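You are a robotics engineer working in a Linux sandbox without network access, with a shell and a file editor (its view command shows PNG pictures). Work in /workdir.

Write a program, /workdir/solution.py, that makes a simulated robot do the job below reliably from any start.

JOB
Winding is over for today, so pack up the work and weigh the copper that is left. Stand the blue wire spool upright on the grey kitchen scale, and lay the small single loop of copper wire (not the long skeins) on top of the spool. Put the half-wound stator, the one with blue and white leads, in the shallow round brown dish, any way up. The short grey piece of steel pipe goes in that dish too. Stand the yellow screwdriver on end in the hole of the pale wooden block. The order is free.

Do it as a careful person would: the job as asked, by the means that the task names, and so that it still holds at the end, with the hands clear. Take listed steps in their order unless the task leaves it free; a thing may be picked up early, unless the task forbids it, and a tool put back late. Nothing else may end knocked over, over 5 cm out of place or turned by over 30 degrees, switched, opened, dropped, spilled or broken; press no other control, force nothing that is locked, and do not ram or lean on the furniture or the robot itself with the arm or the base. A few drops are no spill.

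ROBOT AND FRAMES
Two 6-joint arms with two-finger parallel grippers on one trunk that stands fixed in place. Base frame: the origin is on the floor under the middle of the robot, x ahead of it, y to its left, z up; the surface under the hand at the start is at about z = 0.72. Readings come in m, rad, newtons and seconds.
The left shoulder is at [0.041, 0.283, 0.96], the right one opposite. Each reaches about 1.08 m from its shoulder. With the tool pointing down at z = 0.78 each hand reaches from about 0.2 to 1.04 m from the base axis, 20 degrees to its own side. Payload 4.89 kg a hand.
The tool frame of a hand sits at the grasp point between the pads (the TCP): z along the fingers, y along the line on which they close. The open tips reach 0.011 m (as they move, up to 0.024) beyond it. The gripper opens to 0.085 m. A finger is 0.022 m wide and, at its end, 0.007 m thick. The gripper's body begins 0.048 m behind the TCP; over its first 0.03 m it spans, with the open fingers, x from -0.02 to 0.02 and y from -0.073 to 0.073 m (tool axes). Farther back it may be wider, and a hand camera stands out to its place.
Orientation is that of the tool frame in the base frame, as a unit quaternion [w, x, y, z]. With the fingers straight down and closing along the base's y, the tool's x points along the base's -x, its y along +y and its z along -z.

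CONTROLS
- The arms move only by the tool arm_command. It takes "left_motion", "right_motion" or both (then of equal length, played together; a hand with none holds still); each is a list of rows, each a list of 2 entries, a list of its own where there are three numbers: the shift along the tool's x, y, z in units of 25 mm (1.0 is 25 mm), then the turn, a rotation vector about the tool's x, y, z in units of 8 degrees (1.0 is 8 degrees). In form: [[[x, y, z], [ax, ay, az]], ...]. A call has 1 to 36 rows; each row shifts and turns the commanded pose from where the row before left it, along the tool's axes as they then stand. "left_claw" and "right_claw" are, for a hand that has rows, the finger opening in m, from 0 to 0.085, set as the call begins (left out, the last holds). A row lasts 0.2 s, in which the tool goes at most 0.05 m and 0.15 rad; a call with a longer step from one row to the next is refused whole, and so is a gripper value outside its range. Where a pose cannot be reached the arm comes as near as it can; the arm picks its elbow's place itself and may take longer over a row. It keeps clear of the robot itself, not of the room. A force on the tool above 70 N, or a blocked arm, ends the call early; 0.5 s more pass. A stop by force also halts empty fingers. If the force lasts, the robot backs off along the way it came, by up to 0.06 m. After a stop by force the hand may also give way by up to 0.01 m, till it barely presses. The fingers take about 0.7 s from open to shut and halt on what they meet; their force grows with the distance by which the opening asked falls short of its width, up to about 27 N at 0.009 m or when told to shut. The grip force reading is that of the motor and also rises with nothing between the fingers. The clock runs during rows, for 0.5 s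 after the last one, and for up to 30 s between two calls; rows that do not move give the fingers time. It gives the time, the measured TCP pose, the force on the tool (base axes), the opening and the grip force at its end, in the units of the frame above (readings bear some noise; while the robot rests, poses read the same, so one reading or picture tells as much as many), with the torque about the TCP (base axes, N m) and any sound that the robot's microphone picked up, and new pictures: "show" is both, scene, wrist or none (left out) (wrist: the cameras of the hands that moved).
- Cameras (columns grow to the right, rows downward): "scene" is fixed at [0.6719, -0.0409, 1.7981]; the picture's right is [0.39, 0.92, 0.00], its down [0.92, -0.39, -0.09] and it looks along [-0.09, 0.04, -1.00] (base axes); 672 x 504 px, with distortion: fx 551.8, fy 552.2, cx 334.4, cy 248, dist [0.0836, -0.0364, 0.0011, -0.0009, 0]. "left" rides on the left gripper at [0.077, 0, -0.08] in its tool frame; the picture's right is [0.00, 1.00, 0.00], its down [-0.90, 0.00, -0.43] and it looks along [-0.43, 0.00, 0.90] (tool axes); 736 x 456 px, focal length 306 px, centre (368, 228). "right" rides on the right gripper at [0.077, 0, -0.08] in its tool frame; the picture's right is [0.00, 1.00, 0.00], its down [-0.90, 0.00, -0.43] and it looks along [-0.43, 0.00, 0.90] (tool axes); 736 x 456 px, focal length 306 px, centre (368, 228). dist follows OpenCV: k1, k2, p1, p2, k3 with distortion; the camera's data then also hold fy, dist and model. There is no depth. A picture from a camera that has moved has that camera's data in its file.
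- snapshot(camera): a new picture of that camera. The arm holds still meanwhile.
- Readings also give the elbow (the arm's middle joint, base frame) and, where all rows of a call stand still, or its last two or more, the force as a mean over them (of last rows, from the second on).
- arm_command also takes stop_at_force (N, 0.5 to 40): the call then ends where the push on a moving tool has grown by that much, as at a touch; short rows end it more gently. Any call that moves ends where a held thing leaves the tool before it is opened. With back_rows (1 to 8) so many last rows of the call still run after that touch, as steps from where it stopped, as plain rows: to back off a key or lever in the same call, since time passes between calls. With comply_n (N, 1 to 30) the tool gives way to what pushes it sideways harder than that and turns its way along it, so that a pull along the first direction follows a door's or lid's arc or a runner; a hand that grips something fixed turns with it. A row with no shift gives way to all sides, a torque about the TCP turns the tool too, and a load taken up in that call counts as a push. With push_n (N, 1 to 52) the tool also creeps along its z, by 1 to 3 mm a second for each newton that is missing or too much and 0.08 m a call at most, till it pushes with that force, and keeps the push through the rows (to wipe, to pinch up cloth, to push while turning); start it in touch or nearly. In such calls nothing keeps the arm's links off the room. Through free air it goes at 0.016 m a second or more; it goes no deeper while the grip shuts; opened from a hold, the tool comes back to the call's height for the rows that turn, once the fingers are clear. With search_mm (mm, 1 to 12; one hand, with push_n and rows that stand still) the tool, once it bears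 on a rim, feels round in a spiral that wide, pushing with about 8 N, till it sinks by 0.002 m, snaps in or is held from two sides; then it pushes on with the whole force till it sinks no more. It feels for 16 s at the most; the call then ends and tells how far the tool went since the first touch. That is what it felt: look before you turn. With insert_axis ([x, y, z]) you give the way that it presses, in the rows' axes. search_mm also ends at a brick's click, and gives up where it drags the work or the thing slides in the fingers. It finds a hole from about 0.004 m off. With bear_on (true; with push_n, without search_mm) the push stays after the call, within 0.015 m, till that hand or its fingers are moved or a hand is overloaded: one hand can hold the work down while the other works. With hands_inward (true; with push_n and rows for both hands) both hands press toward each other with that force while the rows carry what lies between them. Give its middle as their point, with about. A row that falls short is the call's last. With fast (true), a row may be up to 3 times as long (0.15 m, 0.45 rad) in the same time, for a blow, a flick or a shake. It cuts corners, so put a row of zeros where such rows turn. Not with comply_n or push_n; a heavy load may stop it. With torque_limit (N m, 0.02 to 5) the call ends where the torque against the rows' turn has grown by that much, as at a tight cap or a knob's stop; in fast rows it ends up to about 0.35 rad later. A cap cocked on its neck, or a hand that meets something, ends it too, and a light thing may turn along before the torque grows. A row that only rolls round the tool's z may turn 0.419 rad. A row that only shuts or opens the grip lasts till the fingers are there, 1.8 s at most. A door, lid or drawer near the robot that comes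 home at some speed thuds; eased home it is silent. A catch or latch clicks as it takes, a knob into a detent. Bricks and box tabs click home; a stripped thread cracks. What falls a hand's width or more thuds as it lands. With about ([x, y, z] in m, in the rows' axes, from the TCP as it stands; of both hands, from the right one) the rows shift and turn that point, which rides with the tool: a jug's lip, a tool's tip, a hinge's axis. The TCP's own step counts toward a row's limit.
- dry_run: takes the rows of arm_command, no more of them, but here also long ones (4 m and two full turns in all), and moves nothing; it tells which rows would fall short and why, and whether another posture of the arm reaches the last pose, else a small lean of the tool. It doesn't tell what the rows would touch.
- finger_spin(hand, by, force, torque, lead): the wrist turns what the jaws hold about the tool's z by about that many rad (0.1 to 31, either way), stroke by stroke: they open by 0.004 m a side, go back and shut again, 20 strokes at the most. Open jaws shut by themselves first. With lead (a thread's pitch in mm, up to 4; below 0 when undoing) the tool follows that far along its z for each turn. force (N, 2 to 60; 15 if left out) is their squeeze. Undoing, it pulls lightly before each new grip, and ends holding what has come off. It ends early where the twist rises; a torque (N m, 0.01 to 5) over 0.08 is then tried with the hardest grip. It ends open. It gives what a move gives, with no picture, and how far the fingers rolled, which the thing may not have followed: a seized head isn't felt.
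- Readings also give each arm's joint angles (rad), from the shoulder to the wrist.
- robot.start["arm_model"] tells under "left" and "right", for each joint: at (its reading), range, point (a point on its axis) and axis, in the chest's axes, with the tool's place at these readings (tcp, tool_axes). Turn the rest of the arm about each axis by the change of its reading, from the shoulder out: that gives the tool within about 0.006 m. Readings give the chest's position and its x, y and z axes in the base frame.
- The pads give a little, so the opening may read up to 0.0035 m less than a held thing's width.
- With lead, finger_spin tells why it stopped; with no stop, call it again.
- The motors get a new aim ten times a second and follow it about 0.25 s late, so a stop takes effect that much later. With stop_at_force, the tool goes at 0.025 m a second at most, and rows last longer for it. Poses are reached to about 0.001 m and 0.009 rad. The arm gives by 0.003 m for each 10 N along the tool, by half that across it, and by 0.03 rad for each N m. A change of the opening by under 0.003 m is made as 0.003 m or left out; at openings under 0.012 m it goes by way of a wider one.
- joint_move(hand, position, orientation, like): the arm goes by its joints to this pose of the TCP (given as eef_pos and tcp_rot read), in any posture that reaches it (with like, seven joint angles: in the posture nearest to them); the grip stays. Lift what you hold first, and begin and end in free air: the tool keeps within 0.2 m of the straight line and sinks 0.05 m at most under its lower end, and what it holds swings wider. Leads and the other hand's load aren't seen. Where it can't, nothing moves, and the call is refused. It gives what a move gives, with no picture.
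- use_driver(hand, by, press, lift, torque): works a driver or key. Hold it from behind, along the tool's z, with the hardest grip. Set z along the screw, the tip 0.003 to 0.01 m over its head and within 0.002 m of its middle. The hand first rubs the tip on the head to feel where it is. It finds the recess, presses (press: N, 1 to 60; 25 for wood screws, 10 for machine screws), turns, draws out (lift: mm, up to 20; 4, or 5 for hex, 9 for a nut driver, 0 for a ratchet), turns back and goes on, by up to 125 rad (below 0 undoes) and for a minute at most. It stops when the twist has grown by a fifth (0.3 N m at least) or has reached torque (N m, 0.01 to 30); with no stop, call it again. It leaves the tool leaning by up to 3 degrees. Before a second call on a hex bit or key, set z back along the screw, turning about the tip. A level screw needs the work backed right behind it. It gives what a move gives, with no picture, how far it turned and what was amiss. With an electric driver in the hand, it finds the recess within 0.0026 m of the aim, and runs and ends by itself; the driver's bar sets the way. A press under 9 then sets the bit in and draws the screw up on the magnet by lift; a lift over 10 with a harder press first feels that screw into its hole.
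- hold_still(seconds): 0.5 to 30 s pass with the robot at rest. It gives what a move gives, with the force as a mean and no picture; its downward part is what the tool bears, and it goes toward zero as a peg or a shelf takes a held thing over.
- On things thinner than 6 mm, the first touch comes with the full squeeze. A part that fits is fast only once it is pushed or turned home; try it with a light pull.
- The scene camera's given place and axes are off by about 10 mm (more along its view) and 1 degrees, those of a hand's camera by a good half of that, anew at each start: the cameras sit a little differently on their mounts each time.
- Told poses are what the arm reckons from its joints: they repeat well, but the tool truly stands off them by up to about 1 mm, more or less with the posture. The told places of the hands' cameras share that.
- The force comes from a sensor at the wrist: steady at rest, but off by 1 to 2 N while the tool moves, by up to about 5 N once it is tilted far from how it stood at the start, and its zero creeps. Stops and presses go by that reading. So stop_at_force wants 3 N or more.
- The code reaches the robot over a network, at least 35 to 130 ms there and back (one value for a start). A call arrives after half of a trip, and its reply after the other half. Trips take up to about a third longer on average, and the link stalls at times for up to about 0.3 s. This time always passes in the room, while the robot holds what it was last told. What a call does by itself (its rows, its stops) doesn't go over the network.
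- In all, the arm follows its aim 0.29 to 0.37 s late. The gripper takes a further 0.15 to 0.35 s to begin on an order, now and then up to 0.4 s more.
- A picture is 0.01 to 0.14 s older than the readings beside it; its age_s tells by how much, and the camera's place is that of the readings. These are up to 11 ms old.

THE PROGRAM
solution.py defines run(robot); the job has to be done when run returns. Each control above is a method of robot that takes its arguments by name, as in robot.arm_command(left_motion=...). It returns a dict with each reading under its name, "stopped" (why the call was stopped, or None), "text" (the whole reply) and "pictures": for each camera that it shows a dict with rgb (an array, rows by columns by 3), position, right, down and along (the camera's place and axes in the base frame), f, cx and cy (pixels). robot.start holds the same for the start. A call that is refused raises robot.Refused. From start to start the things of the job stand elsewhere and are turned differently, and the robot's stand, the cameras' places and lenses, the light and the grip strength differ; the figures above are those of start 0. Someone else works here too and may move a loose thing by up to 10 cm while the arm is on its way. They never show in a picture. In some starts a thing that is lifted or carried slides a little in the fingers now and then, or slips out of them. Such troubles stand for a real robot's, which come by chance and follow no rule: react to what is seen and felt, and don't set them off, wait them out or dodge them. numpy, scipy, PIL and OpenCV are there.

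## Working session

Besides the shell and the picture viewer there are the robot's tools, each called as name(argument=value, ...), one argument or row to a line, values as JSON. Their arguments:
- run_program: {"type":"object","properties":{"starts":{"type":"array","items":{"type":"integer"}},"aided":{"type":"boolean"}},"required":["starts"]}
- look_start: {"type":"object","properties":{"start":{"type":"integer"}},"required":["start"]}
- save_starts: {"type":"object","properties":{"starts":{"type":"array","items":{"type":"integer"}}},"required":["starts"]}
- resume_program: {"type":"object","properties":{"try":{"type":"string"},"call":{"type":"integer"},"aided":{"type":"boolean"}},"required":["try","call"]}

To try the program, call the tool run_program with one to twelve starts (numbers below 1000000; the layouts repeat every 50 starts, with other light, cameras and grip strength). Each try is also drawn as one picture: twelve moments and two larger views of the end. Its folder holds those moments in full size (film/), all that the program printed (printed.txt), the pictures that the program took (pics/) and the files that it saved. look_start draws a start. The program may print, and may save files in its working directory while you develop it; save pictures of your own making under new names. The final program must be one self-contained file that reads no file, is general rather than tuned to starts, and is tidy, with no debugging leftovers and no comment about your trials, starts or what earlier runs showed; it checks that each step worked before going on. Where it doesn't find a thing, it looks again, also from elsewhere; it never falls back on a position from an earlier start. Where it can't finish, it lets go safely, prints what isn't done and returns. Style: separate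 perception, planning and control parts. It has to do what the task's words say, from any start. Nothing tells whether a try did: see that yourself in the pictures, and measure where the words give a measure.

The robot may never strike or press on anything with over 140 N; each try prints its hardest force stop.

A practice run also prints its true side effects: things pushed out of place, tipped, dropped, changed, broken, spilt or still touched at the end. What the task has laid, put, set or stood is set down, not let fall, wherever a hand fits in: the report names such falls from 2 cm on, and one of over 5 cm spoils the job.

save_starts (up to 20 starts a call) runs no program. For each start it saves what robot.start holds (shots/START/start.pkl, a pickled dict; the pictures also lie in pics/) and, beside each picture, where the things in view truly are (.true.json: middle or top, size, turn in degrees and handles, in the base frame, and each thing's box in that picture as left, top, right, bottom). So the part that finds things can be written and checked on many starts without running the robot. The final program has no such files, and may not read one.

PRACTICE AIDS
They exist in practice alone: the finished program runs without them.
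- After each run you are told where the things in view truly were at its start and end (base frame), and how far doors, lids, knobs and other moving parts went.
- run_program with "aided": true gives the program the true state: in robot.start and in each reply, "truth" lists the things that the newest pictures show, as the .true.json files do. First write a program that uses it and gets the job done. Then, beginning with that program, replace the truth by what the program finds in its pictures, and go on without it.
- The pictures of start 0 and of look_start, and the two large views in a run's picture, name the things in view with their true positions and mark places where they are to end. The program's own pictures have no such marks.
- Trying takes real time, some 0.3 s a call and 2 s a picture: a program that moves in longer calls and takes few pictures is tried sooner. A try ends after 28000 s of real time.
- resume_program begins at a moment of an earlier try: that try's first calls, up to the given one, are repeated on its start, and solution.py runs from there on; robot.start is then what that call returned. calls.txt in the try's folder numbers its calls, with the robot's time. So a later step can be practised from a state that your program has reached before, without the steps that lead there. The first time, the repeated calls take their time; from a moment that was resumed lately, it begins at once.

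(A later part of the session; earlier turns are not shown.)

run_program(
  starts=[200,202,205,207,210,213,216,218,220,223,232,235],
  aided=true,
)

```text
start 200: the program ran to its end; ended at 911 s after 368 calls; force stops 0; side effects: none; picture: runs/030_start200/film.png
truly, at the start (base frame, m): pipe drift middle [0.842, -0.119, 0.729], turned -9.0 degrees; ceiling fan cover middle [0.297, -0.033, 0.74], turned 2.0 degrees; blue wire spool middle [0.891, 0.254, 0.766], turned -86.0 degrees; kitchen scale pan top [0.43, 0.218, 0.738], turned 0.0 degrees; small copper coil middle [0.714, 0.066, 0.723]; half-wound stator middle [0.82, 0.032, 0.778], turned -91.0 degrees; taped screwdriver middle [0.706, -0.068, 0.729], turned 21.0 degrees; pale winding stand bore top [0.45, -0.23, 0.744], turned -90.0 degrees; pale winding stand middle [0.45, -0.23, 0.742], turned -90.0 degrees; pliers handle middle [0.756, -0.121, 0.73], turned to -0.0 degrees (shut 0.0, open 32.0); kitchen scale middle [0.43, 0.2, 0.729], turned 0.0 degrees; stator lead middle [0.831, 0.064, 0.81]; stator lead middle [0.837, 0.069, 0.808]; pliers middle [0.775, -0.136, 0.73], turned 38.0 degrees; fan cord middle [0.805, 0.645, 0.714]; stator lead middle [0.827, 0.037, 0.825]
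truly, at the end (base frame, m): pipe drift middle [0.351, -0.031, 0.732], turned 0.0 degrees; ceiling fan cover middle [0.297, -0.033, 0.74], turned 2.0 degrees; blue wire spool middle [0.429, 0.218, 0.782], turned -85.0 degrees; kitchen scale pan top [0.43, 0.218, 0.738], turned 0.0 degrees; small copper coil middle [0.433, 0.227, 0.829]; half-wound stator middle [0.29, -0.028, 0.784], turned -92.0 degrees; taped screwdriver middle [0.412, -0.228, 0.819], turned -3.0 degrees; pale winding stand bore top [0.45, -0.23, 0.744], turned -90.0 degrees; pale winding stand middle [0.45, -0.23, 0.742], turned -90.0 degrees; kitchen scale middle [0.43, 0.2, 0.729], turned 0.0 degrees; long screwdriver middle [0.77, -0.675, 0.73], turned -90.0 degrees
truly, parts that move: pliers handle turns from 0 (shut) to 32 (open) degrees: -0 at the start, -0 to -0 on the way, 0 at the end; kitchen scale tare button slides from 0 (shut) to 2 (open) mm: -0 at the start, -0 to -0 on the way, -0 at the end; stator bearing turns from 0 (shut) to 360 (open) degrees: 0 at the start, 0 to 0 on the way, -0 at the end; tool drawer slides from 0 (shut) to 320 (open) mm: 0 at the start, 0 to 0 on the way, 0 at the end; tape drawer slides from 0 (shut) to 320 (open) mm: 0 at the start, 0 to 0 on the way, 0 at the end; vice screw turns from 0 (shut) to 5040 (open) degrees: 0.1 at the start, 0.1 to 0.1 on the way, 0.1 at the end; vice tommy bar slides from 0 (shut) to 132 (open) mm: -0 at the start, -0 to -0 on the way, -0 at the end
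EV [('pipe', 'drop', 0.53), ('loop', 'drop', 0.33), ('scre', 'drop', 0.63)]
table 0.7216
dish 0.75(-0,-0) pipe 0.51(-1,-0) in:0.61 R w16.0 [drop at [616. -79. 805.]] Setback with the pipe: it slipped out of the fingers.
dish 0.75(-0,-0) pipe 0.56(-1,1) in:0.59 R w16.0 in:0.67 dz0 pipe 0.49(-2,1) => True t225
dish 0.74(-0,-0) stator 0.68(0,1,0) in:0.61 L w12.7 in:0.64 dz0 stator 0.64(-2,0,4) => True t323
scale 0.78(-1,-1) spool 0.75(-1,1) in:0.73 L w53.2 in:0.57 dz-1 spool 0.71(-1,0) => True t455
spool 0.72(-1,0) loop 0.75(2,2) in:0.74 L w33.5 [drop at [713.  69. 869.]] Setback with the loop: it slipped out of the fingers.
spool 0.72(-1,0) loop 0.70(2,0) in:0.68 L w22.7 in:0.49 dz-2 spool 0.55(-0,0) red1302 => True t621
block 0.77(-1,-0) screwdriver 0.82(-3,-1,1) in:0.78 R w18.5 [drop at [ 465. -230.  930.]] Setback with the screwdriver: it slipped out of the fingers.
block 0.76(-1,-0) screwdriver NONE screwdriver NONE Looking over the bench for the screwdriver.
screwdriver 0.86(-3,-2,0) in:0.76 R w18.5 held 0.50(-1,0,2) dz1 stand 0.57 28 => True t871
stator 0.64(-1,1,2) => True t879
spool 0.55(-0,0) => True t898
spool 0.55(-1,0) red1342 => True t908
The job is done.

start 202: the program ran to its end; ended at 697 s after 280 calls; force stops 0; side effects: none; picture: runs/030_start202/film.png
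truly, at the start (base frame, m): pipe drift middle [0.892, -0.069, 0.729], turned -9.0 degrees; ceiling fan cover middle [0.443, -0.002, 0.74], turned -87.0 degrees; blue wire spool middle [0.941, 0.304, 0.766], turned -86.0 degrees; kitchen scale pan top [0.48, 0.268, 0.738], turned 0.0 degrees; small copper coil middle [0.764, 0.116, 0.723]; half-wound stator middle [0.87, 0.082, 0.778], turned -91.0 degrees; taped screwdriver middle [0.756, -0.018, 0.729], turned 21.0 degrees; pale winding stand bore top [0.5, -0.18, 0.744], turned -90.0 degrees; pale winding stand middle [0.5, -0.18, 0.742], turned -90.0 degrees; pliers handle middle [0.806, -0.071, 0.73], turned to -0.0 degrees (shut 0.0, open 32.0); pliers middle [0.825, -0.086, 0.73], turned 38.0 degrees; kitchen scale middle [0.48, 0.25, 0.729], turned 0.0 degrees; stator lead middle [0.881, 0.114, 0.81]; stator lead middle [0.887, 0.119, 0.808]; kitchen scale tare button middle [0.535, 0.164, 0.739], slid to -0.0 (shut 0.0, open 0.002); stator lead middle [0.877, 0.087, 0.825]
truly, at the end (base frame, m): pipe drift middle [0.495, -0.001, 0.732], turned 0.0 degrees; ceiling fan cover middle [0.443, -0.002, 0.74], turned -87.0 degrees; blue wire spool middle [0.48, 0.273, 0.782], turned -85.0 degrees; small copper coil middle [0.485, 0.272, 0.829]; half-wound stator middle [0.435, 0.002, 0.784], turned -92.0 degrees; taped screwdriver middle [0.462, -0.179, 0.819], turned -2.0 degrees; pale winding stand bore top [0.5, -0.18, 0.744], turned -90.0 degrees; kitchen scale middle [0.48, 0.25, 0.729], turned 0.0 degrees; pale winding stand middle [0.5, -0.18, 0.742], turned -90.0 degrees; kitchen scale tare button middle [0.535, 0.164, 0.739], slid to -0.0 (shut 0.0, open 0.002); paint brush middle [0.565, -0.77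, 0.728], turned -84.0 degrees
truly, parts that move: pliers handle turns from 0 (shut) to 32 (open) degrees: -0 at the start, -0 to -0 on the way, -0 at the end; kitchen scale tare button slides from 0 (shut) to 2 (open) mm: -0 at the start, -0 to -0 on the way, -0 at the end; stator bearing turns from 0 (shut) to 360 (open) degrees: 0 at the start, 0 to 0 on the way, -0 at the end; vice screw turns from 0 (shut) to 5040 (open) degrees: 0.1 at the start, 0.1 to 0.1 on the way, 0.1 at the end; vice tommy bar slides from 0 (shut) to 132 (open) mm: -0 at the start, -0 to -0 on the way, -0 at the end; vice jaw slides from 0 (shut) to 70 (open) mm: 0 at the start, 0 to 0 on the way, 0 at the end
EV [('loop', 'drop', 0.41)]
table 0.7216
dish 0.75(-0,1) pipe 0.59(0,0) in:0.62 R w16.0 in:0.69 dz1 pipe 0.65(-0,1) => True t168
dish 0.75(-0,1) stator 0.70(-0,1,1) in:0.62 L w12.7 in:0.64 dz0 stator 0.59(-1,-0,3) => True t257
scale 0.79(-1,1) spool 0.74(-1,1) in:0.75 L w53.2 in:0.60 dz-0 spool 0.72(-1,0) => True t393
spool 0.72(-1,0) loop 0.78(1,1) in:0.77 L w32.8 [drop at [732. 134. 869.]] Setback with the loop: it slipped out of the fingers.
spool 0.72(-1,0) loop 0.81(1,1) in:0.79 L w24.5 in:0.53 dz-2 spool 0.60(-1,0) red1237 => True t557
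block 0.78(-1,-0) screwdriver 0.87(-3,-0,-0) in:0.79 R w18.5 held 0.50(-0,0,-1) dz-1 stand 0.59 30 => True t655
stator 0.60(-2,-1,3) => True t663
spool 0.60(-1,0) => True t683
spool 0.60(-1,0) red1239 => True t694
The job is done.

start 205: the program ran to its end; ended at 773 s after 313 calls; force stops 0; side effects: none; picture: runs/030_start205/film.png
truly, at the start (base frame, m): pipe drift middle [0.892, -0.169, 0.729], turned -9.0 degrees; ceiling fan cover middle [0.411, -0.092, 0.74], turned 91.0 degrees; blue wire spool middle [0.757, 0.167, 0.766], turned 165.0 degrees; kitchen scale pan top [0.48, 0.168, 0.738], turned 0.0 degrees; small copper coil middle [0.764, 0.016, 0.723]; half-wound stator middle [0.87, -0.018, 0.778], turned -91.0 degrees; taped screwdriver middle [0.756, -0.118, 0.729], turned 21.0 degrees; pale winding stand bore top [0.5, -0.28, 0.744], turned -90.0 degrees; pale winding stand middle [0.5, -0.28, 0.742], turned -90.0 degrees; kitchen scale tare button middle [0.535, 0.064, 0.739], slid to -0.0 (shut 0.0, open 0.002); kitchen scale middle [0.48, 0.15, 0.729], turned 0.0 degrees; pliers handle middle [0.806, -0.171, 0.73], turned to -0.0 degrees (shut 0.0, open 32.0); pliers middle [0.825, -0.186, 0.73], turned 38.0 degrees; stator lead middle [0.877, -0.013, 0.825]; stator lead middle [0.881, 0.014, 0.81]; stator lead middle [0.887, 0.019, 0.808]
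truly, at the end (base frame, m): pipe drift middle [0.464, -0.093, 0.732], turned 1.0 degrees; ceiling fan cover middle [0.411, -0.092, 0.74], turned 91.0 degrees; blue wire spool middle [0.48, 0.174, 0.782], turned 165.0 degrees; small copper coil middle [0.483, 0.172, 0.829]; half-wound stator middle [0.404, -0.112, 0.782], turned -94.0 degrees; taped screwdriver middle [0.463, -0.277, 0.818], turned -6.0 degrees; pale winding stand bore top [0.5, -0.28, 0.744], turned -90.0 degrees; pale winding stand middle [0.5, -0.28, 0.742], turned -90.0 degrees; stator lead middle [0.401, -0.137, 0.824]; stator lead middle [0.407, -0.106, 0.828]; stator lead middle [0.413, -0.103, 0.831]; kitchen scale middle [0.48, 0.15, 0.729], turned 0.0 degrees
truly, parts that move: kitchen scale tare button slides from 0 (shut) to 2 (open) mm: -0 at the start, -0 to -0 on the way, -0 at the end; pliers handle turns from 0 (shut) to 32 (open) degrees: -0 at the start, -0 to 0.1 on the way, 0.1 at the end; stator bearing turns from 0 (shut) to 360 (open) degrees: 0 at the start, 0 to 0 on the way, -0 at the end
EV [('pipe', 'drop', 0.68), ('loop', 'target', [36.0, 59.0]), ('loop', 'drop', 0.28)]
table 0.7217
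dish 0.76(-0,-0) pipe 0.60(0,1) in:0.61 R w16.0 [drop at [ 623. -120.  805.]] Setback with the pipe: it slipped out of the fingers.
dish 0.76(-0,-0) pipe 0.66(-1,1) in:0.67 R w16.0 in:0.66 dz3 pipe 0.65(-1,1) => True t225
dish 0.76(-0,-0) stator 0.63(-1,1,1) in:0.55 L w12.9 in:0.59 dz4 stator 0.67(-1,0,3) => True t319
scale 0.78(1,0) spool 0.73(-1,0) in:0.72 L w54.0 in:0.59 dz-0 spool 0.68(-1,0) => True t446
spool 0.68(-1,0) loop 0.76(2,1) [moved target] in:0.74 L w31.6 [drop at [764.  19. 870.]] Setback with the loop: it slipped out of the fingers.
spool 0.66(-1,0) spool 0.67(-1,0) loop 0.68(3,1) in:0.66 L w23.2 in:0.48 dz-2 spool 0.55(-1,0) red1276 => True t624
block 0.77(-1,0) screwdriver 0.83(-3,-0,0) in:0.80 R w18.5 held 0.48(-0,0,-1) dz-1 stand 0.53 28 => True t721
stator 0.66(-1,0,2) => True t734
spool 0.55(-1,0) => True t759
spool 0.56(-1,0) red1281 => True t770
The job is done.

start 207: the program ran to its end; ended at 838 s after 351 calls; force stops 0; side effects: none; picture: runs/030_start207/film.png
truly, at the start (base frame, m): pipe drift middle [0.892, -0.169, 0.729], turned -9.0 degrees; ceiling fan cover middle [0.446, -0.093, 0.74], turned 99.0 degrees; blue wire spool middle [0.784, 0.171, 0.765], turned -1.0 degrees; kitchen scale pan top [0.48, 0.168, 0.738], turned 0.0 degrees; small copper coil middle [0.764, 0.016, 0.723]; half-wound stator middle [0.87, -0.018, 0.778], turned -91.0 degrees; taped screwdriver middle [0.756, -0.118, 0.729], turned 21.0 degrees; pale winding stand bore top [0.5, -0.28, 0.744], turned -90.0 degrees; pale winding stand middle [0.5, -0.28, 0.742], turned -90.0 degrees; kitchen scale middle [0.48, 0.15, 0.729], turned 0.0 degrees; kitchen scale tare button middle [0.535, 0.064, 0.739], slid to -0.0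 (shut 0.0, open 0.002); pliers handle middle [0.806, -0.171, 0.73], turned to -0.0 degrees (shut 0.0, open 32.0); pliers middle [0.825, -0.186, 0.73], turned 38.0 degrees; stator lead middle [0.877, -0.013, 0.825]; flowered oilcloth middle [0.811, -0.057, 0.72], its own corners [[0.599, 0.236, 0.72], [0.616, -0.357, 0.72], [1.028, -0.363, 0.72], [1.035, 0.244, 0.72]], 100% lying open; thin copper skein middle [0.885, -0.274, 0.728]
truly, at the end (base frame, m): pipe drift middle [0.543, -0.114, 0.768], turned 0.0 degrees; ceiling fan cover middle [0.446, -0.093, 0.74], turned 99.0 degrees; blue wire spool middle [0.481, 0.171, 0.782], turned -1.0 degrees; kitchen scale pan top [0.48, 0.168, 0.738], turned 0.0 degrees; small copper coil middle [0.48, 0.172, 0.827]; half-wound stator middle [0.439, -0.114, 0.782], turned -89.0 degrees; taped screwdriver middle [0.463, -0.277, 0.818], turned -6.0 degrees; pale winding stand bore top [0.5, -0.28, 0.744], turned -90.0 degrees; pale winding stand middle [0.5, -0.28, 0.742], turned -90.0 degrees; stator lead middle [0.431, -0.134, 0.821]; stator lead middle [0.437, -0.11, 0.828]; stator lead middle [0.443, -0.106, 0.832]; kitchen scale middle [0.48, 0.15, 0.729], turned 0.0 degrees; tape drawer middle [0.46, -0.494, 0.586], slid to 0.0 (shut 0.0, open 0.32)
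truly, parts that move: kitchen scale tare button slides from 0 (shut) to 2 (open) mm: -0 at the start, -0 to -0 on the way, -0 at the end; pliers handle turns from 0 (shut) to 32 (open) degrees: -0 at the start, -0 to -0 on the way, 0 at the end; tool drawer slides from 0 (shut) to 320 (open) mm: 0 at the start, 0 to 0 on the way, 0 at the end; tape drawer slides from 0 (shut) to 320 (open) mm: 0 at the start, 0 to 0 on the way, 0 at the end; stator bearing turns from 0 (shut) to 360 (open) degrees: 0 at the start, 0 to 0 on the way, 0 at the end
EV [('pipe', 'drop', 0.93)]
table 0.7208
dish 0.74(1,-1) pipe 0.51(1,0) in:0.59 R w15.9 [drop at [ 544. -101.  805.]] Setback with the pipe: it slipped out of the fingers.
dish 0.72(1,-1) pipe NONE pipe NONE Looking over the bench for the pipe.
pipe NONE pipe NONE pipe NONE Looking over the bench for the pipe.
pipe NONE pipe NONE pipe NONE Setback with the pipe: the pipe was not found.
=> False t373
dish 0.72(1,-1) stator 0.64(0,1,0) in:0.51 L w12.9 in:0.59 dz1 stator 0.62(1,0,-1) => True t464
scale 0.77(1,0) spool 0.73(-0,1) in:0.72 L w53.7 in:0.59 dz-0 spool 0.72(-0,0) => True t593
spool 0.72(-0,0) loop 0.76(3,1) in:0.73 L w31.2 in:0.50 dz-1 spool 0.56(-0,0) red1659 => True t688
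block 0.77(1,0) screwdriver 0.82(-2,-1,-1) in:0.79 R w18.0 held 0.48(1,-1,-1) held 0.47(-0,0,3) dz3 stand 0.58 28 => True t786
stator 0.63(1,-0,3) => True t800
spool 0.56(-0,0) => True t824
spool 0.56(-0,0) red1678 => True t835
Not done: the pipe in the dish.

start 210: the program ran to its end; ended at 857 s after 336 calls; force stops 0; side effects: none; picture: runs/030_start210/film.png
truly, at the start (base frame, m): pipe drift middle [0.892, -0.169, 0.729], turned -9.0 degrees; ceiling fan cover middle [0.406, -0.092, 0.74], turned 98.0 degrees; blue wire spool middle [0.941, 0.204, 0.766], turned -86.0 degrees; kitchen scale pan top [0.48, 0.168, 0.738], turned 0.0 degrees; small copper coil middle [0.764, 0.016, 0.723]; half-wound stator middle [0.87, -0.018, 0.778], turned -91.0 degrees; taped screwdriver middle [0.756, -0.118, 0.729], turned 21.0 degrees; pale winding stand bore top [0.5, -0.28, 0.744], turned -90.0 degrees; kitchen scale tare button middle [0.535, 0.064, 0.739], slid to -0.0 (shut 0.0, open 0.002); kitchen scale middle [0.48, 0.15, 0.729], turned 0.0 degrees; pale winding stand middle [0.5, -0.28, 0.742], turned -90.0 degrees; stator lead middle [0.881, 0.014, 0.81]; stator lead middle [0.877, -0.013, 0.825]; stator lead middle [0.887, 0.019, 0.808]; woven sack middle [0.807, -0.043, 0.721], its own corners [[0.587, 0.246, 0.721], [0.608, -0.331, 0.722], [1.032, -0.348, 0.721], [1.045, 0.266, 0.721]], 100% lying open; pliers handle middle [0.806, -0.171, 0.73], turned to -0.0 degrees (shut 0.0, open 32.0)
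truly, at the end (base frame, m): pipe drift middle [0.458, -0.095, 0.732], turned -2.0 degrees; ceiling fan cover middle [0.406, -0.092, 0.74], turned 98.0 degrees; blue wire spool middle [0.48, 0.156, 0.782], turned -87.0 degrees; small copper coil middle [0.483, 0.157, 0.827]; half-wound stator middle [0.395, -0.089, 0.784], turned -92.0 degrees; taped screwdriver middle [0.463, -0.277, 0.818], turned -5.0 degrees; pale winding stand bore top [0.5, -0.28, 0.744], turned -90.0 degrees; pale winding stand middle [0.5, -0.28, 0.742], turned -90.0 degrees; stator lead middle [0.387, -0.099, 0.831]; kitchen scale middle [0.48, 0.15, 0.729], turned 0.0 degrees
truly, parts that move: kitchen scale tare button slides from 0 (shut) to 2 (open) mm: -0 at the start, -0 to -0 on the way, -0 at the end; pliers handle turns from 0 (shut) to 32 (open) degrees: -0 at the start, -0 to -0 on the way, 0 at the end; stator bearing turns from 0 (shut) to 360 (open) degrees: 0 at the start, 0 to 0 on the way, 0 at the end; vice screw turns from 0 (shut) to 5040 (open) degrees: 0.1 at the start, 0.1 to 0.1 on the way, 0.1 at the end; vice tommy bar slides from 0 (shut) to 132 (open) mm: -0 at the start, -0 to -0 on the way, -0 at the end
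EV [('spoo', 'target', [26.0, 52.0]), ('loop', 'drop', 0.94)]
table 0.7216
dish 0.73(-1,-2) pipe 0.49(-0,-1) in:0.62 R w16.0 in:0.61 dz-1 pipe 0.66(-1,-1) => True t171
dish 0.73(-1,-2) stator 0.67(-0,0,1) in:0.57 L w12.8 in:0.58 dz-1 stator 0.61(-1,-1,3) => True t267
scale 0.78(-1,-2) spool 0.74(-1,-0) [moved target] in:0.73 L w53.1 in:0.19 scale 0.79(-1,-2) scale 0.78(-1,-2) in:0.60 dz-1 spool 0.72(-1,-0) => True t473
spool 0.73(-1,-0) loop 0.81(1,-0) in:0.80 L w33.6 [drop at [511. 150. 870.]] Setback with the loop: it slipped out of the fingers.
spool 0.62(-1,-0) loop 0.80(-3,-1) in:0.83 Setback with the loop: the left arm was stopped: stopped in row 3 (left hand): the held thing left the tool; the commanded pose is now the measured one.
spool 0.63(-1,-1) loop 0.81(-3,-1) in:0.83 R w22.7 in:0.33 spool 0.55(-2,2) in:0.51 dz-2 spool 0.55(-1,-0) red1333 => True t711
block 0.76(-1,-1) screwdriver 0.83(-3,-2,2) in:0.77 R w18.2 held 0.56(-2,0,3) dz2 stand 0.55 28 => True t807
stator 0.61(-1,-1,4) => True t821
spool 0.56(-1,-1) => True t842
spool 0.55(-1,-1) red1305 => True t853
The job is done.

start 213: the program ran to its end; ended at 645 s after 237 calls; force stops 0; side effects: none; picture: runs/030_start213/film.png
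truly, at the start (base frame, m): pipe drift middle [0.842, -0.069, 0.729], turned -9.0 degrees; ceiling fan cover middle [0.314, -0.003, 0.74], turned 87.0 degrees; blue wire spool middle [0.891, 0.304, 0.766], turned -86.0 degrees; kitchen scale pan top [0.43, 0.268, 0.738], turned 0.0 degrees; small copper coil middle [0.714, 0.116, 0.723]; half-wound stator middle [0.82, 0.082, 0.778], turned -91.0 degrees; taped screwdriver middle [0.706, -0.018, 0.729], turned 21.0 degrees; pale winding stand bore top [0.45, -0.18, 0.744], turned -90.0 degrees; pale winding stand middle [0.45, -0.18, 0.742], turned -90.0 degrees; pliers handle middle [0.756, -0.071, 0.73], turned to -0.0 degrees (shut 0.0, open 32.0); kitchen scale middle [0.43, 0.25, 0.729], turned 0.0 degrees; pliers middle [0.775, -0.086, 0.73], turned 38.0 degrees; kitchen scale tare button middle [0.485, 0.164, 0.739], slid to -0.0 (shut 0.0, open 0.002); stator lead middle [0.827, 0.087, 0.825]; flowered oilcloth middle [0.761, 0.043, 0.72], its own corners [[0.549, 0.336, 0.72], [0.566, -0.257, 0.72], [0.978, -0.263, 0.72], [0.985, 0.344, 0.72]], 100% lying open; woven sack middle [0.757, 0.057, 0.721], its own corners [[0.537, 0.346, 0.721], [0.558, -0.231, 0.722], [0.982, -0.248, 0.721], [0.995, 0.366, 0.721]], 100% lying open
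truly, at the end (base frame, m): pipe drift middle [0.366, -0.005, 0.732], turned 1.0 degrees; ceiling fan cover middle [0.314, -0.003, 0.74], turned 87.0 degrees; blue wire spool middle [0.43, 0.273, 0.782], turned -82.0 degrees; kitchen scale pan top [0.43, 0.268, 0.738], turned 0.0 degrees; small copper coil middle [0.429, 0.273, 0.827]; half-wound stator middle [0.302, -0.002, 0.784], turned -93.0 degrees; taped screwdriver middle [0.414, -0.179, 0.818], turned -2.0 degrees; pale winding stand bore top [0.45, -0.18, 0.744], turned -90.0 degrees; kitchen scale middle [0.43, 0.25, 0.729], turned 0.0 degrees; pale winding stand middle [0.45, -0.18, 0.742], turned -90.0 degrees; kitchen scale tare button middle [0.485, 0.164, 0.739], slid to -0.0 (shut 0.0, open 0.002); paint brush middle [0.515, -0.77, 0.728], turned -84.0 degrees; long screwdriver middle [0.77, -0.625, 0.73], turned -90.0 degrees; fully wound stator middle [0.65, -0.77, 0.808], turned -90.0 degrees
truly, parts that move: pliers handle turns from 0 (shut) to 32 (open) degrees: -0 at the start, -0 to -0 on the way, 0 at the end; kitchen scale tare button slides from 0 (shut) to 2 (open) mm: -0 at the start, -0 to -0 on the way, -0 at the end; stator bearing turns from 0 (shut) to 360 (open) degrees: 0 at the start, 0 to 0 on the way, -0 at the end; tool drawer slides from 0 (shut) to 320 (open) mm: 0 at the start, 0 to 0 on the way, 0 at the end; tape drawer slides from 0 (shut) to 320 (open) mm: 0 at the start, 0 to 0 on the way, 0 at the end; vice screw turns from 0 (shut) to 5040 (open) degrees: 0.1 at the start, 0.1 to 0.1 on the way, 0.1 at the end; vice tommy bar slides from 0 (shut) to 132 (open) mm: -0 at the start, -0 to -0 on the way, -0 at the end; vice jaw slides from 0 (shut) to 70 (open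) mm: 0 at the start, 0 to 0 on the way, 0 at the end
EV []
table 0.7224
dish 0.71(0,-1) pipe 0.57(0,-1) in:0.62 R w16.0 in:0.69 dz3 pipe 0.60(-0,0) => True t176
dish 0.71(0,-1) stator 0.70(0,1,2) in:0.55 L w12.8 in:0.68 dz4 stator 0.61(-1,-1,3) => True t271
scale 0.76(-1,1) spool 0.75(-0,1) in:0.74 L w53.2 in:0.59 dz1 spool 0.71(-1,-0) => True t406
spool 0.72(-0,-0) loop 0.78(2,1) in:0.76 L w32.8 in:0.50 dz-3 spool 0.56(-1,-0) red1558 => True t501
block 0.77(1,-0) screwdriver 0.83(-3,-1,2) in:0.78 R w18.4 held 0.58(-2,-0,1) dz-1 stand 0.53 28 => True t606
stator 0.60(-1,-0,2) => True t614
spool 0.57(-0,-0) => True t631
spool 0.56(-0,-0) red1570 => True t642
The job is done.

start 216: the program ran to its end; ended at 1122 s after 483 calls; force stops 0; side effects: none; picture: runs/030_start216/film.png
truly, at the start (base frame, m): pipe drift middle [0.842, -0.119, 0.729], turned -9.0 degrees; ceiling fan cover middle [0.4, -0.02, 0.74], turned -90.0 degrees; blue wire spool middle [0.718, 0.192, 0.765], turned -80.0 degrees; kitchen scale pan top [0.43, 0.218, 0.738], turned 0.0 degrees; small copper coil middle [0.714, 0.066, 0.723]; half-wound stator middle [0.82, 0.032, 0.778], turned -91.0 degrees; taped screwdriver middle [0.706, -0.068, 0.729], turned 21.0 degrees; pale winding stand bore top [0.45, -0.23, 0.744], turned -90.0 degrees; kitchen scale middle [0.43, 0.2, 0.729], turned 0.0 degrees; kitchen scale tare button middle [0.485, 0.114, 0.739], slid to -0.0 (shut 0.0, open 0.002); pale winding stand middle [0.45, -0.23, 0.742], turned -90.0 degrees; stator lead middle [0.831, 0.064, 0.81]; stator lead middle [0.837, 0.069, 0.808]; stator lead middle [0.827, 0.037, 0.825]; pliers handle middle [0.756, -0.121, 0.73], turned to -0.0 degrees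 (shut 0.0, open 32.0); pliers middle [0.775, -0.136, 0.73], turned 38.0 degrees
truly, at the end (base frame, m): pipe drift middle [0.717, -0.113, 0.729], turned 16.0 degrees; ceiling fan cover middle [0.4, -0.02, 0.74], turned -90.0 degrees; blue wire spool middle [0.43, 0.223, 0.782], turned -86.0 degrees; small copper coil middle [0.422, 0.227, 0.83]; half-wound stator middle [0.403, -0.034, 0.782], turned -93.0 degrees; taped screwdriver middle [0.413, -0.227, 0.818], turned -5.0 degrees; pale winding stand bore top [0.45, -0.23, 0.744], turned -90.0 degrees; pale winding stand middle [0.45, -0.23, 0.742], turned -90.0 degrees; kitchen scale middle [0.43, 0.2, 0.729], turned 0.0 degrees; long screwdriver middle [0.77, -0.675, 0.73], turned -90.0 degrees
truly, parts that move: kitchen scale tare button slides from 0 (shut) to 2 (open) mm: -0 at the start, -0 to -0 on the way, -0 at the end; pliers handle turns from 0 (shut) to 32 (open) degrees: -0 at the start, -0 to 0.1 on the way, 0 at the end; stator bearing turns from 0 (shut) to 360 (open) degrees: 0 at the start, 0 to 0 on the way, 0 at the end
EV [('pipe', 'drop', 0.53), ('loop', 'drop', 0.64)]
table 0.7217
dish 0.71(-1,-0) pipe 0.53(-1,0) in:0.59 R w16.0 [drop at [688. -78. 806.]] Setback with the pipe: it slipped out of the fingers.
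dish 0.71(-1,-0) pipe 0.39(-1,-1) pipe 0.42(-1,-2) in:0.56 Setback with the pipe: the fingers met something above it.
dish 0.71(-1,-0) pipe 0.44(-1,-1) Setback with the pipe: a pose was out of reach.
dish 0.70(-1,-0) pipe NONE pipe 0.42(-1,-1) in:0.49 Setback with the pipe: the fingers met something above it.
dish 0.71(-1,-0) pipe 0.40(-1,-1) in:0.59 Setback with the pipe: the fingers met something above it.
dish 0.71(-1,-0) pipe 0.43(-1,-1) in:0.55 Setback with the pipe: the fingers met something above it.
dish 0.71(-1,-0) pipe 0.47(-1,-1) in:0.51 Setback with the pipe: the fingers met something above it.
dish 0.71(-1,-0) pipe 0.44(-1,-2) in:0.53 Setback with the pipe: the fingers met something above it.
=> False t509
dish 0.71(-1,-0) stator 0.63(-0,1,1) in:0.54 L w12.9 in:0.64 dz1 stator 0.61(-3,3,4) => True t598
scale 0.77(-1,1) spool 0.74(-1,1) in:0.74 L w53.0 Setback with the spool: it slipped out of the fingers.
scale 0.76(-1,1) spool 0.74(-1,0) in:0.75 L w53.7 in:0.58 dz0 spool 0.71(-1,0) => True t808
spool 0.71(-1,0) loop 0.78(1,1) in:0.77 L w31.6 [drop at [587. 137. 870.]] Setback with the loop: it slipped out of the fingers.
spool 0.72(-1,0) loop 0.67(10,1) in:0.79 L w22.1 in:0.50 dz-2 spool 0.57(-1,1) red1353 => True t976
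block 0.76(-1,-0) screwdriver 0.83(-3,-0,0) in:0.79 R w18.4 held 0.47(-0,0,-3) held 0.49(-1,-0,0) dz-0 stand 0.51 28 => True t1074
stator 0.58(-2,3,2) => True t1087
spool 0.56(-1,0) => True t1108
spool 0.56(-1,1) red1357 => True t1119
Not done: the pipe in the dish.

start 218: the program ran to its end; ended at 759 s after 311 calls; force stops 0; side effects: none; picture: runs/030_start218/film.png
truly, at the start (base frame, m): pipe drift middle [0.892, -0.119, 0.729], turned -9.0 degrees; ceiling fan cover middle [0.397, -0.043, 0.74], turned 94.0 degrees; blue wire spool middle [0.757, 0.241, 0.766], turned -176.0 degrees; kitchen scale pan top [0.48, 0.218, 0.738], turned 0.0 degrees; small copper coil middle [0.764, 0.066, 0.723]; half-wound stator middle [0.87, 0.032, 0.778], turned -91.0 degrees; taped screwdriver middle [0.756, -0.068, 0.729], turned 21.0 degrees; pale winding stand bore top [0.5, -0.23, 0.744], turned -90.0 degrees; pliers middle [0.825, -0.136, 0.73], turned 38.0 degrees; pliers handle middle [0.806, -0.121, 0.73], turned to -0.0 degrees (shut 0.0, open 32.0); thin copper skein middle [0.885, -0.224, 0.728]; pale winding stand middle [0.5, -0.23, 0.742], turned -90.0 degrees; thick copper skein middle [0.884, -0.206, 0.724]; thick copper skein middle [0.902, -0.231, 0.725]; pin punch middle [0.892, -0.194, 0.725], turned -105.0 degrees; thin copper skein middle [0.922, -0.232, 0.725]
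truly, at the end (base frame, m): pipe drift middle [0.449, -0.046, 0.732], turned 0.0 degrees; ceiling fan cover middle [0.397, -0.043, 0.74], turned 94.0 degrees; blue wire spool middle [0.48, 0.222, 0.782], turned -175.0 degrees; small copper coil middle [0.483, 0.22, 0.829]; half-wound stator middle [0.385, -0.045, 0.784], turned -91.0 degrees; taped screwdriver middle [0.464, -0.227, 0.818], turned -6.0 degrees; pale winding stand bore top [0.5, -0.23, 0.744], turned -90.0 degrees; pale winding stand middle [0.5, -0.23, 0.742], turned -90.0 degrees; kitchen scale middle [0.48, 0.2, 0.729], turned 0.0 degrees
truly, parts that move: pliers handle turns from 0 (shut) to 32 (open) degrees: -0 at the start, -0 to -0 on the way, 0 at the end; kitchen scale tare button slides from 0 (shut) to 2 (open) mm: -0 at the start, -0 to -0 on the way, -0 at the end; stator bearing turns from 0 (shut) to 360 (open) degrees: 0 at the start, 0 to 0 on the way, -0 at the end; tool drawer slides from 0 (shut) to 320 (open) mm: 0 at the start, 0 to 0 on the way, 0 at the end
EV [('stat', 'drop', 0.49), ('loop', 'drop', 0.24)]
table 0.7212
dish 0.74(-1,-2) pipe 0.59(0,-1) in:0.61 R w16.0 in:0.67 dz-1 pipe 0.57(-2,0) => True t166
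dish 0.74(-1,-2) stator 0.63(-1,-1,0) in:0.56 L w12.7 [drop at [654. -12. 883.]] Setback with the stator: it slipped out of the fingers.
dish 0.74(-1,-2) stator 0.70(-2,-1,2) in:0.56 L w12.7 in:0.65 dz3 stator 0.60(-1,1,2) => True t322
scale 0.77(-1,-1) spool 0.75(-1,-1) in:0.75 L w53.2 in:0.58 dz-0 spool 0.73(-1,0) => True t449
spool 0.73(-1,0) loop 0.79(1,-1) in:0.78 L w32.4 [drop at [764.  65. 833.]] Setback with the loop: it slipped out of the fingers.
spool 0.74(-1,0) loop 0.71(2,-4) in:0.70 L w24.8 in:0.50 dz-2 spool 0.60(-1,0) red1136 => True t612
block 0.75(-1,-1) screwdriver 0.82(-2,-1,-1) in:0.78 R w17.9 held 0.49(-1,-0,0) held 0.48(-1,-0,0) dz-0 stand 0.54 28 => True t710
stator 0.62(-1,0,3) => True t724
spool 0.60(-1,0) => True t745
spool 0.61(-1,0) red1157 => True t756
The job is done.

start 220: the program ran to its end; ended at 1165 s after 493 calls; force stops 0; side effects: none; picture: runs/030_start220/film.png
truly, at the start (base frame, m): pipe drift middle [0.842, -0.119, 0.729], turned -9.0 degrees; ceiling fan cover middle [0.304, -0.048, 0.74], turned 173.0 degrees; blue wire spool middle [0.891, 0.254, 0.766], turned -86.0 degrees; kitchen scale pan top [0.43, 0.218, 0.738], turned 0.0 degrees; small copper coil middle [0.714, 0.066, 0.723]; half-wound stator middle [0.82, 0.032, 0.778], turned -91.0 degrees; taped screwdriver middle [0.706, -0.068, 0.729], turned 21.0 degrees; pale winding stand bore top [0.45, -0.23, 0.744], turned -90.0 degrees; pale winding stand middle [0.45, -0.23, 0.742], turned -90.0 degrees; pliers handle middle [0.756, -0.121, 0.73], turned to -0.0 degrees (shut 0.0, open 32.0); pliers middle [0.775, -0.136, 0.73], turned 38.0 degrees; kitchen scale tare button middle [0.485, 0.114, 0.739], slid to -0.0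 (shut 0.0, open 0.002); thin copper skein middle [0.835, -0.224, 0.728]; thick copper skein middle [0.834, -0.206, 0.724]; kitchen scale middle [0.43, 0.2, 0.729], turned 0.0 degrees; pin punch middle [0.842, -0.194, 0.725], turned -105.0 degrees
truly, at the end (base frame, m): pipe drift middle [0.729, -0.08, 0.73], turned 10.0 degrees; ceiling fan cover middle [0.304, -0.048, 0.74], turned 173.0 degrees; blue wire spool middle [0.43, 0.22, 0.782], turned -86.0 degrees; small copper coil middle [0.431, 0.222, 0.827]; half-wound stator middle [0.315, -0.053, 0.782], turned -91.0 degrees; taped screwdriver middle [0.413, -0.228, 0.818], turned -4.0 degrees; pale winding stand bore top [0.45, -0.23, 0.744], turned -90.0 degrees; pale winding stand middle [0.45, -0.23, 0.742], turned -90.0 degrees; kitchen scale middle [0.43, 0.2, 0.729], turned 0.0 degrees; tape drawer middle [0.41, -0.444, 0.586], slid to 0.0 (shut 0.0, open 0.32); long screwdriver middle [0.77, -0.675, 0.73], turned -90.0 degrees
truly, parts that move: pliers handle turns from 0 (shut) to 32 (open) degrees: -0 at the start, -0 to -0 on the way, -0 at the end; kitchen scale tare button slides from 0 (shut) to 2 (open) mm: -0 at the start, -0 to -0 on the way, -0 at the end; tool drawer slides from 0 (shut) to 320 (open) mm: 0 at the start, 0 to 0 on the way, 0 at the end; tape drawer slides from 0 (shut) to 320 (open) mm: 0 at the start, 0 to 0 on the way, 0 at the end; stator bearing turns from 0 (shut) to 360 (open) degrees: 0 at the start, 0 to 0 on the way, 0 at the end; vice screw turns from 0 (shut) to 5040 (open) degrees: 0.1 at the start, 0.1 to 0.1 on the way, 0.1 at the end; vice tommy bar slides from 0 (shut) to 132 (open) mm: -0 at the start, -0 to -0 on the way, -0 at the end
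EV [('pipe', 'drop', 0.34), ('loop', 'thing', [31.0, -36.0])]
table 0.7218
dish 0.77(-1,0) pipe 0.56(0,-0) in:0.61 R w16.1 [drop at [ 731. -102.  805.]] Setback with the pipe: it slipped out of the fingers.
dish 0.76(-1,0) pipe NONE pipe 0.64(-3,-0) pipe NONE Looking over the bench for the pipe.
pipe NONE pipe NONE pipe 0.61(-2,-0) pipe 0.44(-0,-0) in:0.50 Setback with the pipe: the fingers met something above it.
dish 0.76(-1,0) pipe 0.54(0,0) in:0.50 Setback with the pipe: the fingers met something above it.
dish 0.76(-1,0) pipe 0.54(-1,0) in:0.57 Setback with the pipe: the fingers met something above it.
dish 0.76(-1,0) pipe 0.55(0,-1) in:0.55 Setback with the pipe: the fingers met something above it.
dish 0.76(-1,0) pipe 0.52(0,-0) in:0.46 Setback with the pipe: the fingers met something above it.
dish 0.76(-1,0) pipe 0.55(-1,-0) in:0.56 Setback with the pipe: the fingers met something above it.
dish 0.76(-1,0) pipe 0.55(-1,-1) in:0.54 Setback with the pipe: the fingers met something above it.
=> False t631
dish 0.77(-1,0) stator 0.71(-0,1,-0) in:0.59 L w12.9 in:0.70 dz12 stator 0.66(-0,-0,2) => True t729
scale 0.78(-1,-1) spool 0.74(-1,1) in:0.74 L w53.2 in:0.60 dz-2 spool 0.70(-1,1) => True t866
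spool 0.71(-1,0) loop 0.79(1,1) [moved thing] in:0.11 Setback with the loop: it is no longer where it was seen.
spool 0.72(-1,0) loop 0.79(2,1) loop 0.79(2,1) in:0.76 L w33.9 in:0.49 dz-3 spool 0.55(-1,0) red1446 => True t1009
block 0.77(-0,-0) screwdriver 0.86(-3,-1,-0) in:0.78 R w17.8 held 0.49(-1,-0,-1) held 0.49(0,0,-0) dz-1 stand 0.55 28 => True t1110
stator 0.64(-0,-0,2) => True t1124
spool 0.56(-0,0) => True t1150
spool 0.56(-0,0) red1453 => True t1161
Not done: the pipe in the dish.

start 223: the program ran to its end; ended at 830 s after 333 calls; force stops 0; side effects: none; picture: runs/030_start223/film.png
truly, at the start (base frame, m): pipe drift middle [0.792, -0.119, 0.729], turned -9.0 degrees; ceiling fan cover middle [0.324, -0.038, 0.74], turned 92.0 degrees; blue wire spool middle [0.841, 0.254, 0.766], turned -86.0 degrees; kitchen scale pan top [0.38, 0.218, 0.738], turned 0.0 degrees; small copper coil middle [0.664, 0.066, 0.723]; half-wound stator middle [0.77, 0.032, 0.778], turned -91.0 degrees; taped screwdriver middle [0.656, -0.068, 0.729], turned 21.0 degrees; pale winding stand bore top [0.4, -0.23, 0.744], turned -90.0 degrees; pliers handle middle [0.706, -0.121, 0.73], turned to -0.0 degrees (shut 0.0, open 32.0); pliers middle [0.725, -0.136, 0.73], turned 38.0 degrees; pale winding stand middle [0.4, -0.23, 0.742], turned -90.0 degrees; thin copper skein middle [0.785, -0.224, 0.728]; thick copper skein middle [0.784, -0.206, 0.724]; stator lead middle [0.781, 0.064, 0.81]; stator lead middle [0.787, 0.069, 0.808]; stator lead middle [0.777, 0.037, 0.825]
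truly, at the end (base frame, m): pipe drift middle [0.376, -0.036, 0.732], turned 2.0 degrees; ceiling fan cover middle [0.324, -0.038, 0.74], turned 92.0 degrees; blue wire spool middle [0.38, 0.221, 0.782], turned -82.0 degrees; small copper coil middle [0.382, 0.22, 0.829]; half-wound stator middle [0.313, -0.035, 0.784], turned -94.0 degrees; taped screwdriver middle [0.363, -0.233, 0.818], turned 5.0 degrees; pale winding stand bore top [0.4, -0.23, 0.744], turned -90.0 degrees; pale winding stand middle [0.4, -0.23, 0.742], turned -90.0 degrees; kitchen scale middle [0.38, 0.2, 0.729], turned 0.0 degrees; long screwdriver middle [0.72, -0.675, 0.73], turned -90.0 degrees; fully wound stator middle [0.6, -0.82, 0.808], turned -90.0 degrees
truly, parts that move: pliers handle turns from 0 (shut) to 32 (open) degrees: -0 at the start, -0 to -0 on the way, 0 at the end; kitchen scale tare button slides from 0 (shut) to 2 (open) mm: -0 at the start, -0 to -0 on the way, -0 at the end; stator bearing turns from 0 (shut) to 360 (open) degrees: 0 at the start, 0 to 0 on the way, 0 at the end; vice screw turns from 0 (shut) to 5040 (open) degrees: 0.1 at the start, 0.1 to 0.1 on the way, 0.1 at the end; vice tommy bar slides from 0 (shut) to 132 (open) mm: -0 at the start, -0 to -0 on the way, -0 at the end
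EV [('spoo', 'drop', 0.65), ('loop', 'drop', 0.12), ('scre', 'thing', [24.0, -54.0])]
table 0.7223
dish 0.74(0,0) pipe 0.60(1,-1) in:0.64 R w15.9 in:0.66 dz1 pipe 0.60(-0,-0) => True t169
dish 0.74(0,-1) stator 0.68(0,1,3) in:0.57 L w12.9 in:0.66 dz9 stator 0.59(-0,-0,3) => True t263
scale 0.78(0,-1) spool 0.73(-1,0) in:0.73 L w53.7 [drop at [567. 273. 851.]] [still held] in:0.57 dz1 spool 0.71(0,-0) => True t407
spool 0.72(0,-0) loop 0.72(3,-0) in:0.69 L w34.5 [drop at [664.  66. 798.]] Setback with the loop: it slipped out of the fingers.
spool 0.72(0,-0) loop 0.68(3,-0) in:0.66 L w25.5 in:0.49 dz-2 spool 0.57(0,-0) red1340 => True t572
block 0.77(-0,-0) screwdriver 0.85(-2,-1,1) [moved thing] in:0.13 Setback with the screwdriver: it is no longer where it was seen.
block 0.78(-0,-0) screwdriver 0.86(-2,-1,1) screwdriver 0.85(-2,-1,1) in:0.79 R w18.3 Setback with the screwdriver: it slipped out of the fingers.
block 0.77(-0,-0) screwdriver 0.84(-2,-2,1) screwdriver 0.83(-2,-2,1) in:0.76 R w18.3 held 0.54(-1,0,1) dz0 stand 0.58 28 => True t782
stator 0.57(-0,-0,2) => True t796
spool 0.57(0,-0) => True t816
spool 0.57(0,-0) red1325 => True t827
The job is done.

start 232: the program ran to its end; ended at 815 s after 327 calls; force stops 0; side effects: none; picture: runs/030_start232/film.png
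truly, at the start (base frame, m): pipe drift middle [0.842, -0.069, 0.729], turned -9.0 degrees; ceiling fan cover middle [0.4, 0.03, 0.74], turned -90.0 degrees; blue wire spool middle [0.722, 0.271, 0.766], turned 108.0 degrees; kitchen scale pan top [0.43, 0.268, 0.738], turned 0.0 degrees; small copper coil middle [0.714, 0.116, 0.723]; half-wound stator middle [0.82, 0.082, 0.778], turned -91.0 degrees; taped screwdriver middle [0.706, -0.018, 0.729], turned 21.0 degrees; pale winding stand bore top [0.45, -0.18, 0.744], turned -90.0 degrees; pale winding stand middle [0.45, -0.18, 0.742], turned -90.0 degrees; pliers handle middle [0.756, -0.071, 0.73], turned to -0.0 degrees (shut 0.0, open 32.0); pliers middle [0.775, -0.086, 0.73], turned 38.0 degrees; stator lead middle [0.827, 0.087, 0.825]; kitchen scale tare button middle [0.485, 0.164, 0.739], slid to -0.0 (shut 0.0, open 0.002); flowered oilcloth middle [0.761, 0.043, 0.72], its own corners [[0.549, 0.336, 0.72], [0.566, -0.257, 0.72], [0.978, -0.263, 0.72], [0.985, 0.344, 0.72]], 100% lying open; woven sack middle [0.757, 0.057, 0.721], its own corners [[0.537, 0.346, 0.721], [0.558, -0.231, 0.722], [0.982, -0.248, 0.721], [0.995, 0.366, 0.721]], 100% lying open; thin copper skein middle [0.835, -0.174, 0.728]
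truly, at the end (base frame, m): pipe drift middle [0.452, 0.028, 0.732], turned 0.0 degrees; ceiling fan cover middle [0.4, 0.03, 0.74], turned -90.0 degrees; blue wire spool middle [0.429, 0.274, 0.782], turned 109.0 degrees; kitchen scale pan top [0.43, 0.268, 0.738], turned 0.0 degrees; small copper coil middle [0.429, 0.276, 0.827]; half-wound stator middle [0.387, 0.034, 0.784], turned -93.0 degrees; taped screwdriver middle [0.413, -0.18, 0.818], turned 1.0 degrees; pale winding stand bore top [0.45, -0.18, 0.744], turned -90.0 degrees; kitchen scale middle [0.43, 0.25, 0.729], turned 0.0 degrees; pale winding stand middle [0.45, -0.18, 0.742], turned -90.0 degrees; kitchen scale tare button middle [0.485, 0.164, 0.739], slid to -0.0 (shut 0.0, open 0.002); paint brush middle [0.515, -0.77, 0.728], turned -84.0 degrees; fully wound stator middle [0.65, -0.77, 0.808], turned -90.0 degrees; long screwdriver middle [0.77, -0.625, 0.73], turned -90.0 degrees
truly, parts that move: pliers handle turns from 0 (shut) to 32 (open) degrees: -0 at the start, -0 to -0 on the way, 0 at the end; kitchen scale tare button slides from 0 (shut) to 2 (open) mm: -0 at the start, -0 to -0 on the way, -0 at the end; stator bearing turns from 0 (shut) to 360 (open) degrees: 0 at the start, 0 to 0 on the way, 0 at the end
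EV [('pipe', 'drop', 0.87), ('loop', 'thing', [-86.0, -3.0])]
table 0.7213
dish 0.73(-1,0) pipe 0.55(-1,0) in:0.65 R w15.9 [drop at [535.  11. 806.]] Setback with the pipe: it slipped out of the fingers.
dish 0.72(-1,-1) pipe 0.50(-0,-1) in:0.52 L w15.9 in:0.66 dz-1 pipe 0.61(-1,0) => True t226
dish 0.73(-1,0) stator 0.63(0,1,0) in:0.52 L w12.7 in:0.66 dz14 stator 0.61(-1,1,1) => True t317
scale 0.77(-1,1) spool 0.75(-1,1) in:0.74 L w54.0 Setback with the spool: it slipped out of the fingers.
scale 0.77(-1,1) spool 0.75(-1,0) in:0.74 L w54.0 in:0.59 dz-1 spool 0.72(-0,1) => True t527
spool 0.72(-0,1) loop 0.78(2,-0) [moved thing] in:0.10 Setback with the loop: it is no longer where it was seen.
spool 0.72(-0,1) loop 0.80(2,-0) loop 0.78(2,1) in:0.77 L w32.7 in:0.50 dz-2 spool 0.56(-0,1) red1428 => True t670
block 0.77(-0,1) screwdriver 0.83(-3,-1,0) in:0.79 R w18.4 held 0.48(0,-0,0) dz-0 stand 0.57 28 => True t775
stator 0.61(-1,0,1) => True t783
spool 0.57(-0,1) => True t801
spool 0.57(-0,1) red1460 => True t812
The job is done.

start 235: the program ran to its end; ended at 804 s after 310 calls; force stops 0; side effects: none; picture: runs/030_start235/film.png
truly, at the start (base frame, m): pipe drift middle [0.842, -0.169, 0.729], turned -9.0 degrees; ceiling fan cover middle [0.4, -0.106, 0.74], turned 179.0 degrees; blue wire spool middle [0.717, 0.156, 0.765], turned 79.0 degrees; kitchen scale pan top [0.43, 0.168, 0.738], turned 0.0 degrees; small copper coil middle [0.714, 0.016, 0.723]; half-wound stator middle [0.82, -0.018, 0.778], turned -91.0 degrees; taped screwdriver middle [0.706, -0.118, 0.729], turned 21.0 degrees; pale winding stand bore top [0.45, -0.28, 0.744], turned -90.0 degrees; kitchen scale tare button middle [0.485, 0.064, 0.739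], slid to -0.0 (shut 0.0, open 0.002); kitchen scale middle [0.43, 0.15, 0.729], turned 0.0 degrees; pliers handle middle [0.756, -0.171, 0.73], turned to -0.0 degrees (shut 0.0, open 32.0); pliers middle [0.775, -0.186, 0.73], turned 38.0 degrees; pale winding stand middle [0.45, -0.28, 0.742], turned -90.0 degrees; stator lead middle [0.827, -0.013, 0.825]; thin copper skein middle [0.835, -0.274, 0.728]; thick copper skein middle [0.834, -0.256, 0.724]
truly, at the end (base frame, m): pipe drift middle [0.454, -0.107, 0.732], turned 1.0 degrees; ceiling fan cover middle [0.4, -0.106, 0.74], turned 179.0 degrees; blue wire spool middle [0.429, 0.173, 0.782], turned 81.0 degrees; small copper coil middle [0.429, 0.172, 0.827]; half-wound stator middle [0.396, -0.128, 0.782], turned -94.0 degrees; taped screwdriver middle [0.411, -0.278, 0.819], turned -4.0 degrees; pale winding stand bore top [0.45, -0.28, 0.744], turned -90.0 degrees; pale winding stand middle [0.45, -0.28, 0.742], turned -90.0 degrees; stator lead middle [0.391, -0.148, 0.824]; stator lead middle [0.408, -0.117, 0.831]; kitchen scale middle [0.43, 0.15, 0.729], turned 0.0 degrees; tape drawer middle [0.41, -0.494, 0.586], slid to 0.0 (shut 0.0, open 0.32)
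truly, parts that move: kitchen scale tare button slides from 0 (shut) to 2 (open) mm: -0 at the start, -0 to -0 on the way, -0 at the end; pliers handle turns from 0 (shut) to 32 (open) degrees: -0 at the start, -0 to -0 on the way, 0 at the end; tape drawer slides from 0 (shut) to 320 (open) mm: 0 at the start, 0 to 0 on the way, 0 at the end; stator bearing turns from 0 (shut) to 360 (open) degrees: 0 at the start, 0 to 0 on the way, -0 at the end; tool drawer slides from 0 (shut) to 320 (open) mm: 0 at the start, 0 to 0 on the way, 0 at the end
EV [('pipe', 'drop', 0.39)]
table 0.7218
dish 0.72(-1,-1) pipe 0.50(0,0) in:0.62 R w15.8 [drop at [ 727. -150.  806.]] Setback with the pipe: it slipped out of the fingers.
dish 0.72(1,-1) pipe 0.38(-1,1) in:0.55 R w15.8 in:0.66 dz-0 pipe 0.57(-0,2) => True t227
dish 0.72(-1,-1) stator 0.60(-0,1,1) in:0.51 L w12.9 in:0.58 dz2 stator 0.63(1,0,2) => True t326
scale 0.77(-1,0) spool 0.75(0,-0) in:0.74 L w53.5 Setback with the spool: something was in the way.
scale 0.76(-1,0) spool 0.75(-0,0) in:0.74 L w53.5 in:0.61 dz0 spool 0.72(-0,1) => True t556
spool 0.72(-0,-0) loop 0.77(3,-0) in:0.75 L w31.7 in:0.51 dz-3 spool 0.56(-0,-0) red1578 => True t652
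block 0.77(-0,0) screwdriver 0.83(-2,-0,1) in:0.78 R w18.5 held 0.50(-1,0,-0) dz-1 stand 0.54 30 => True t749
stator 0.62(-0,4,2) => True t764
spool 0.55(-0,1) => True t790
spool 0.56(-0,-0) red1604 => True t801
The job is done.
```

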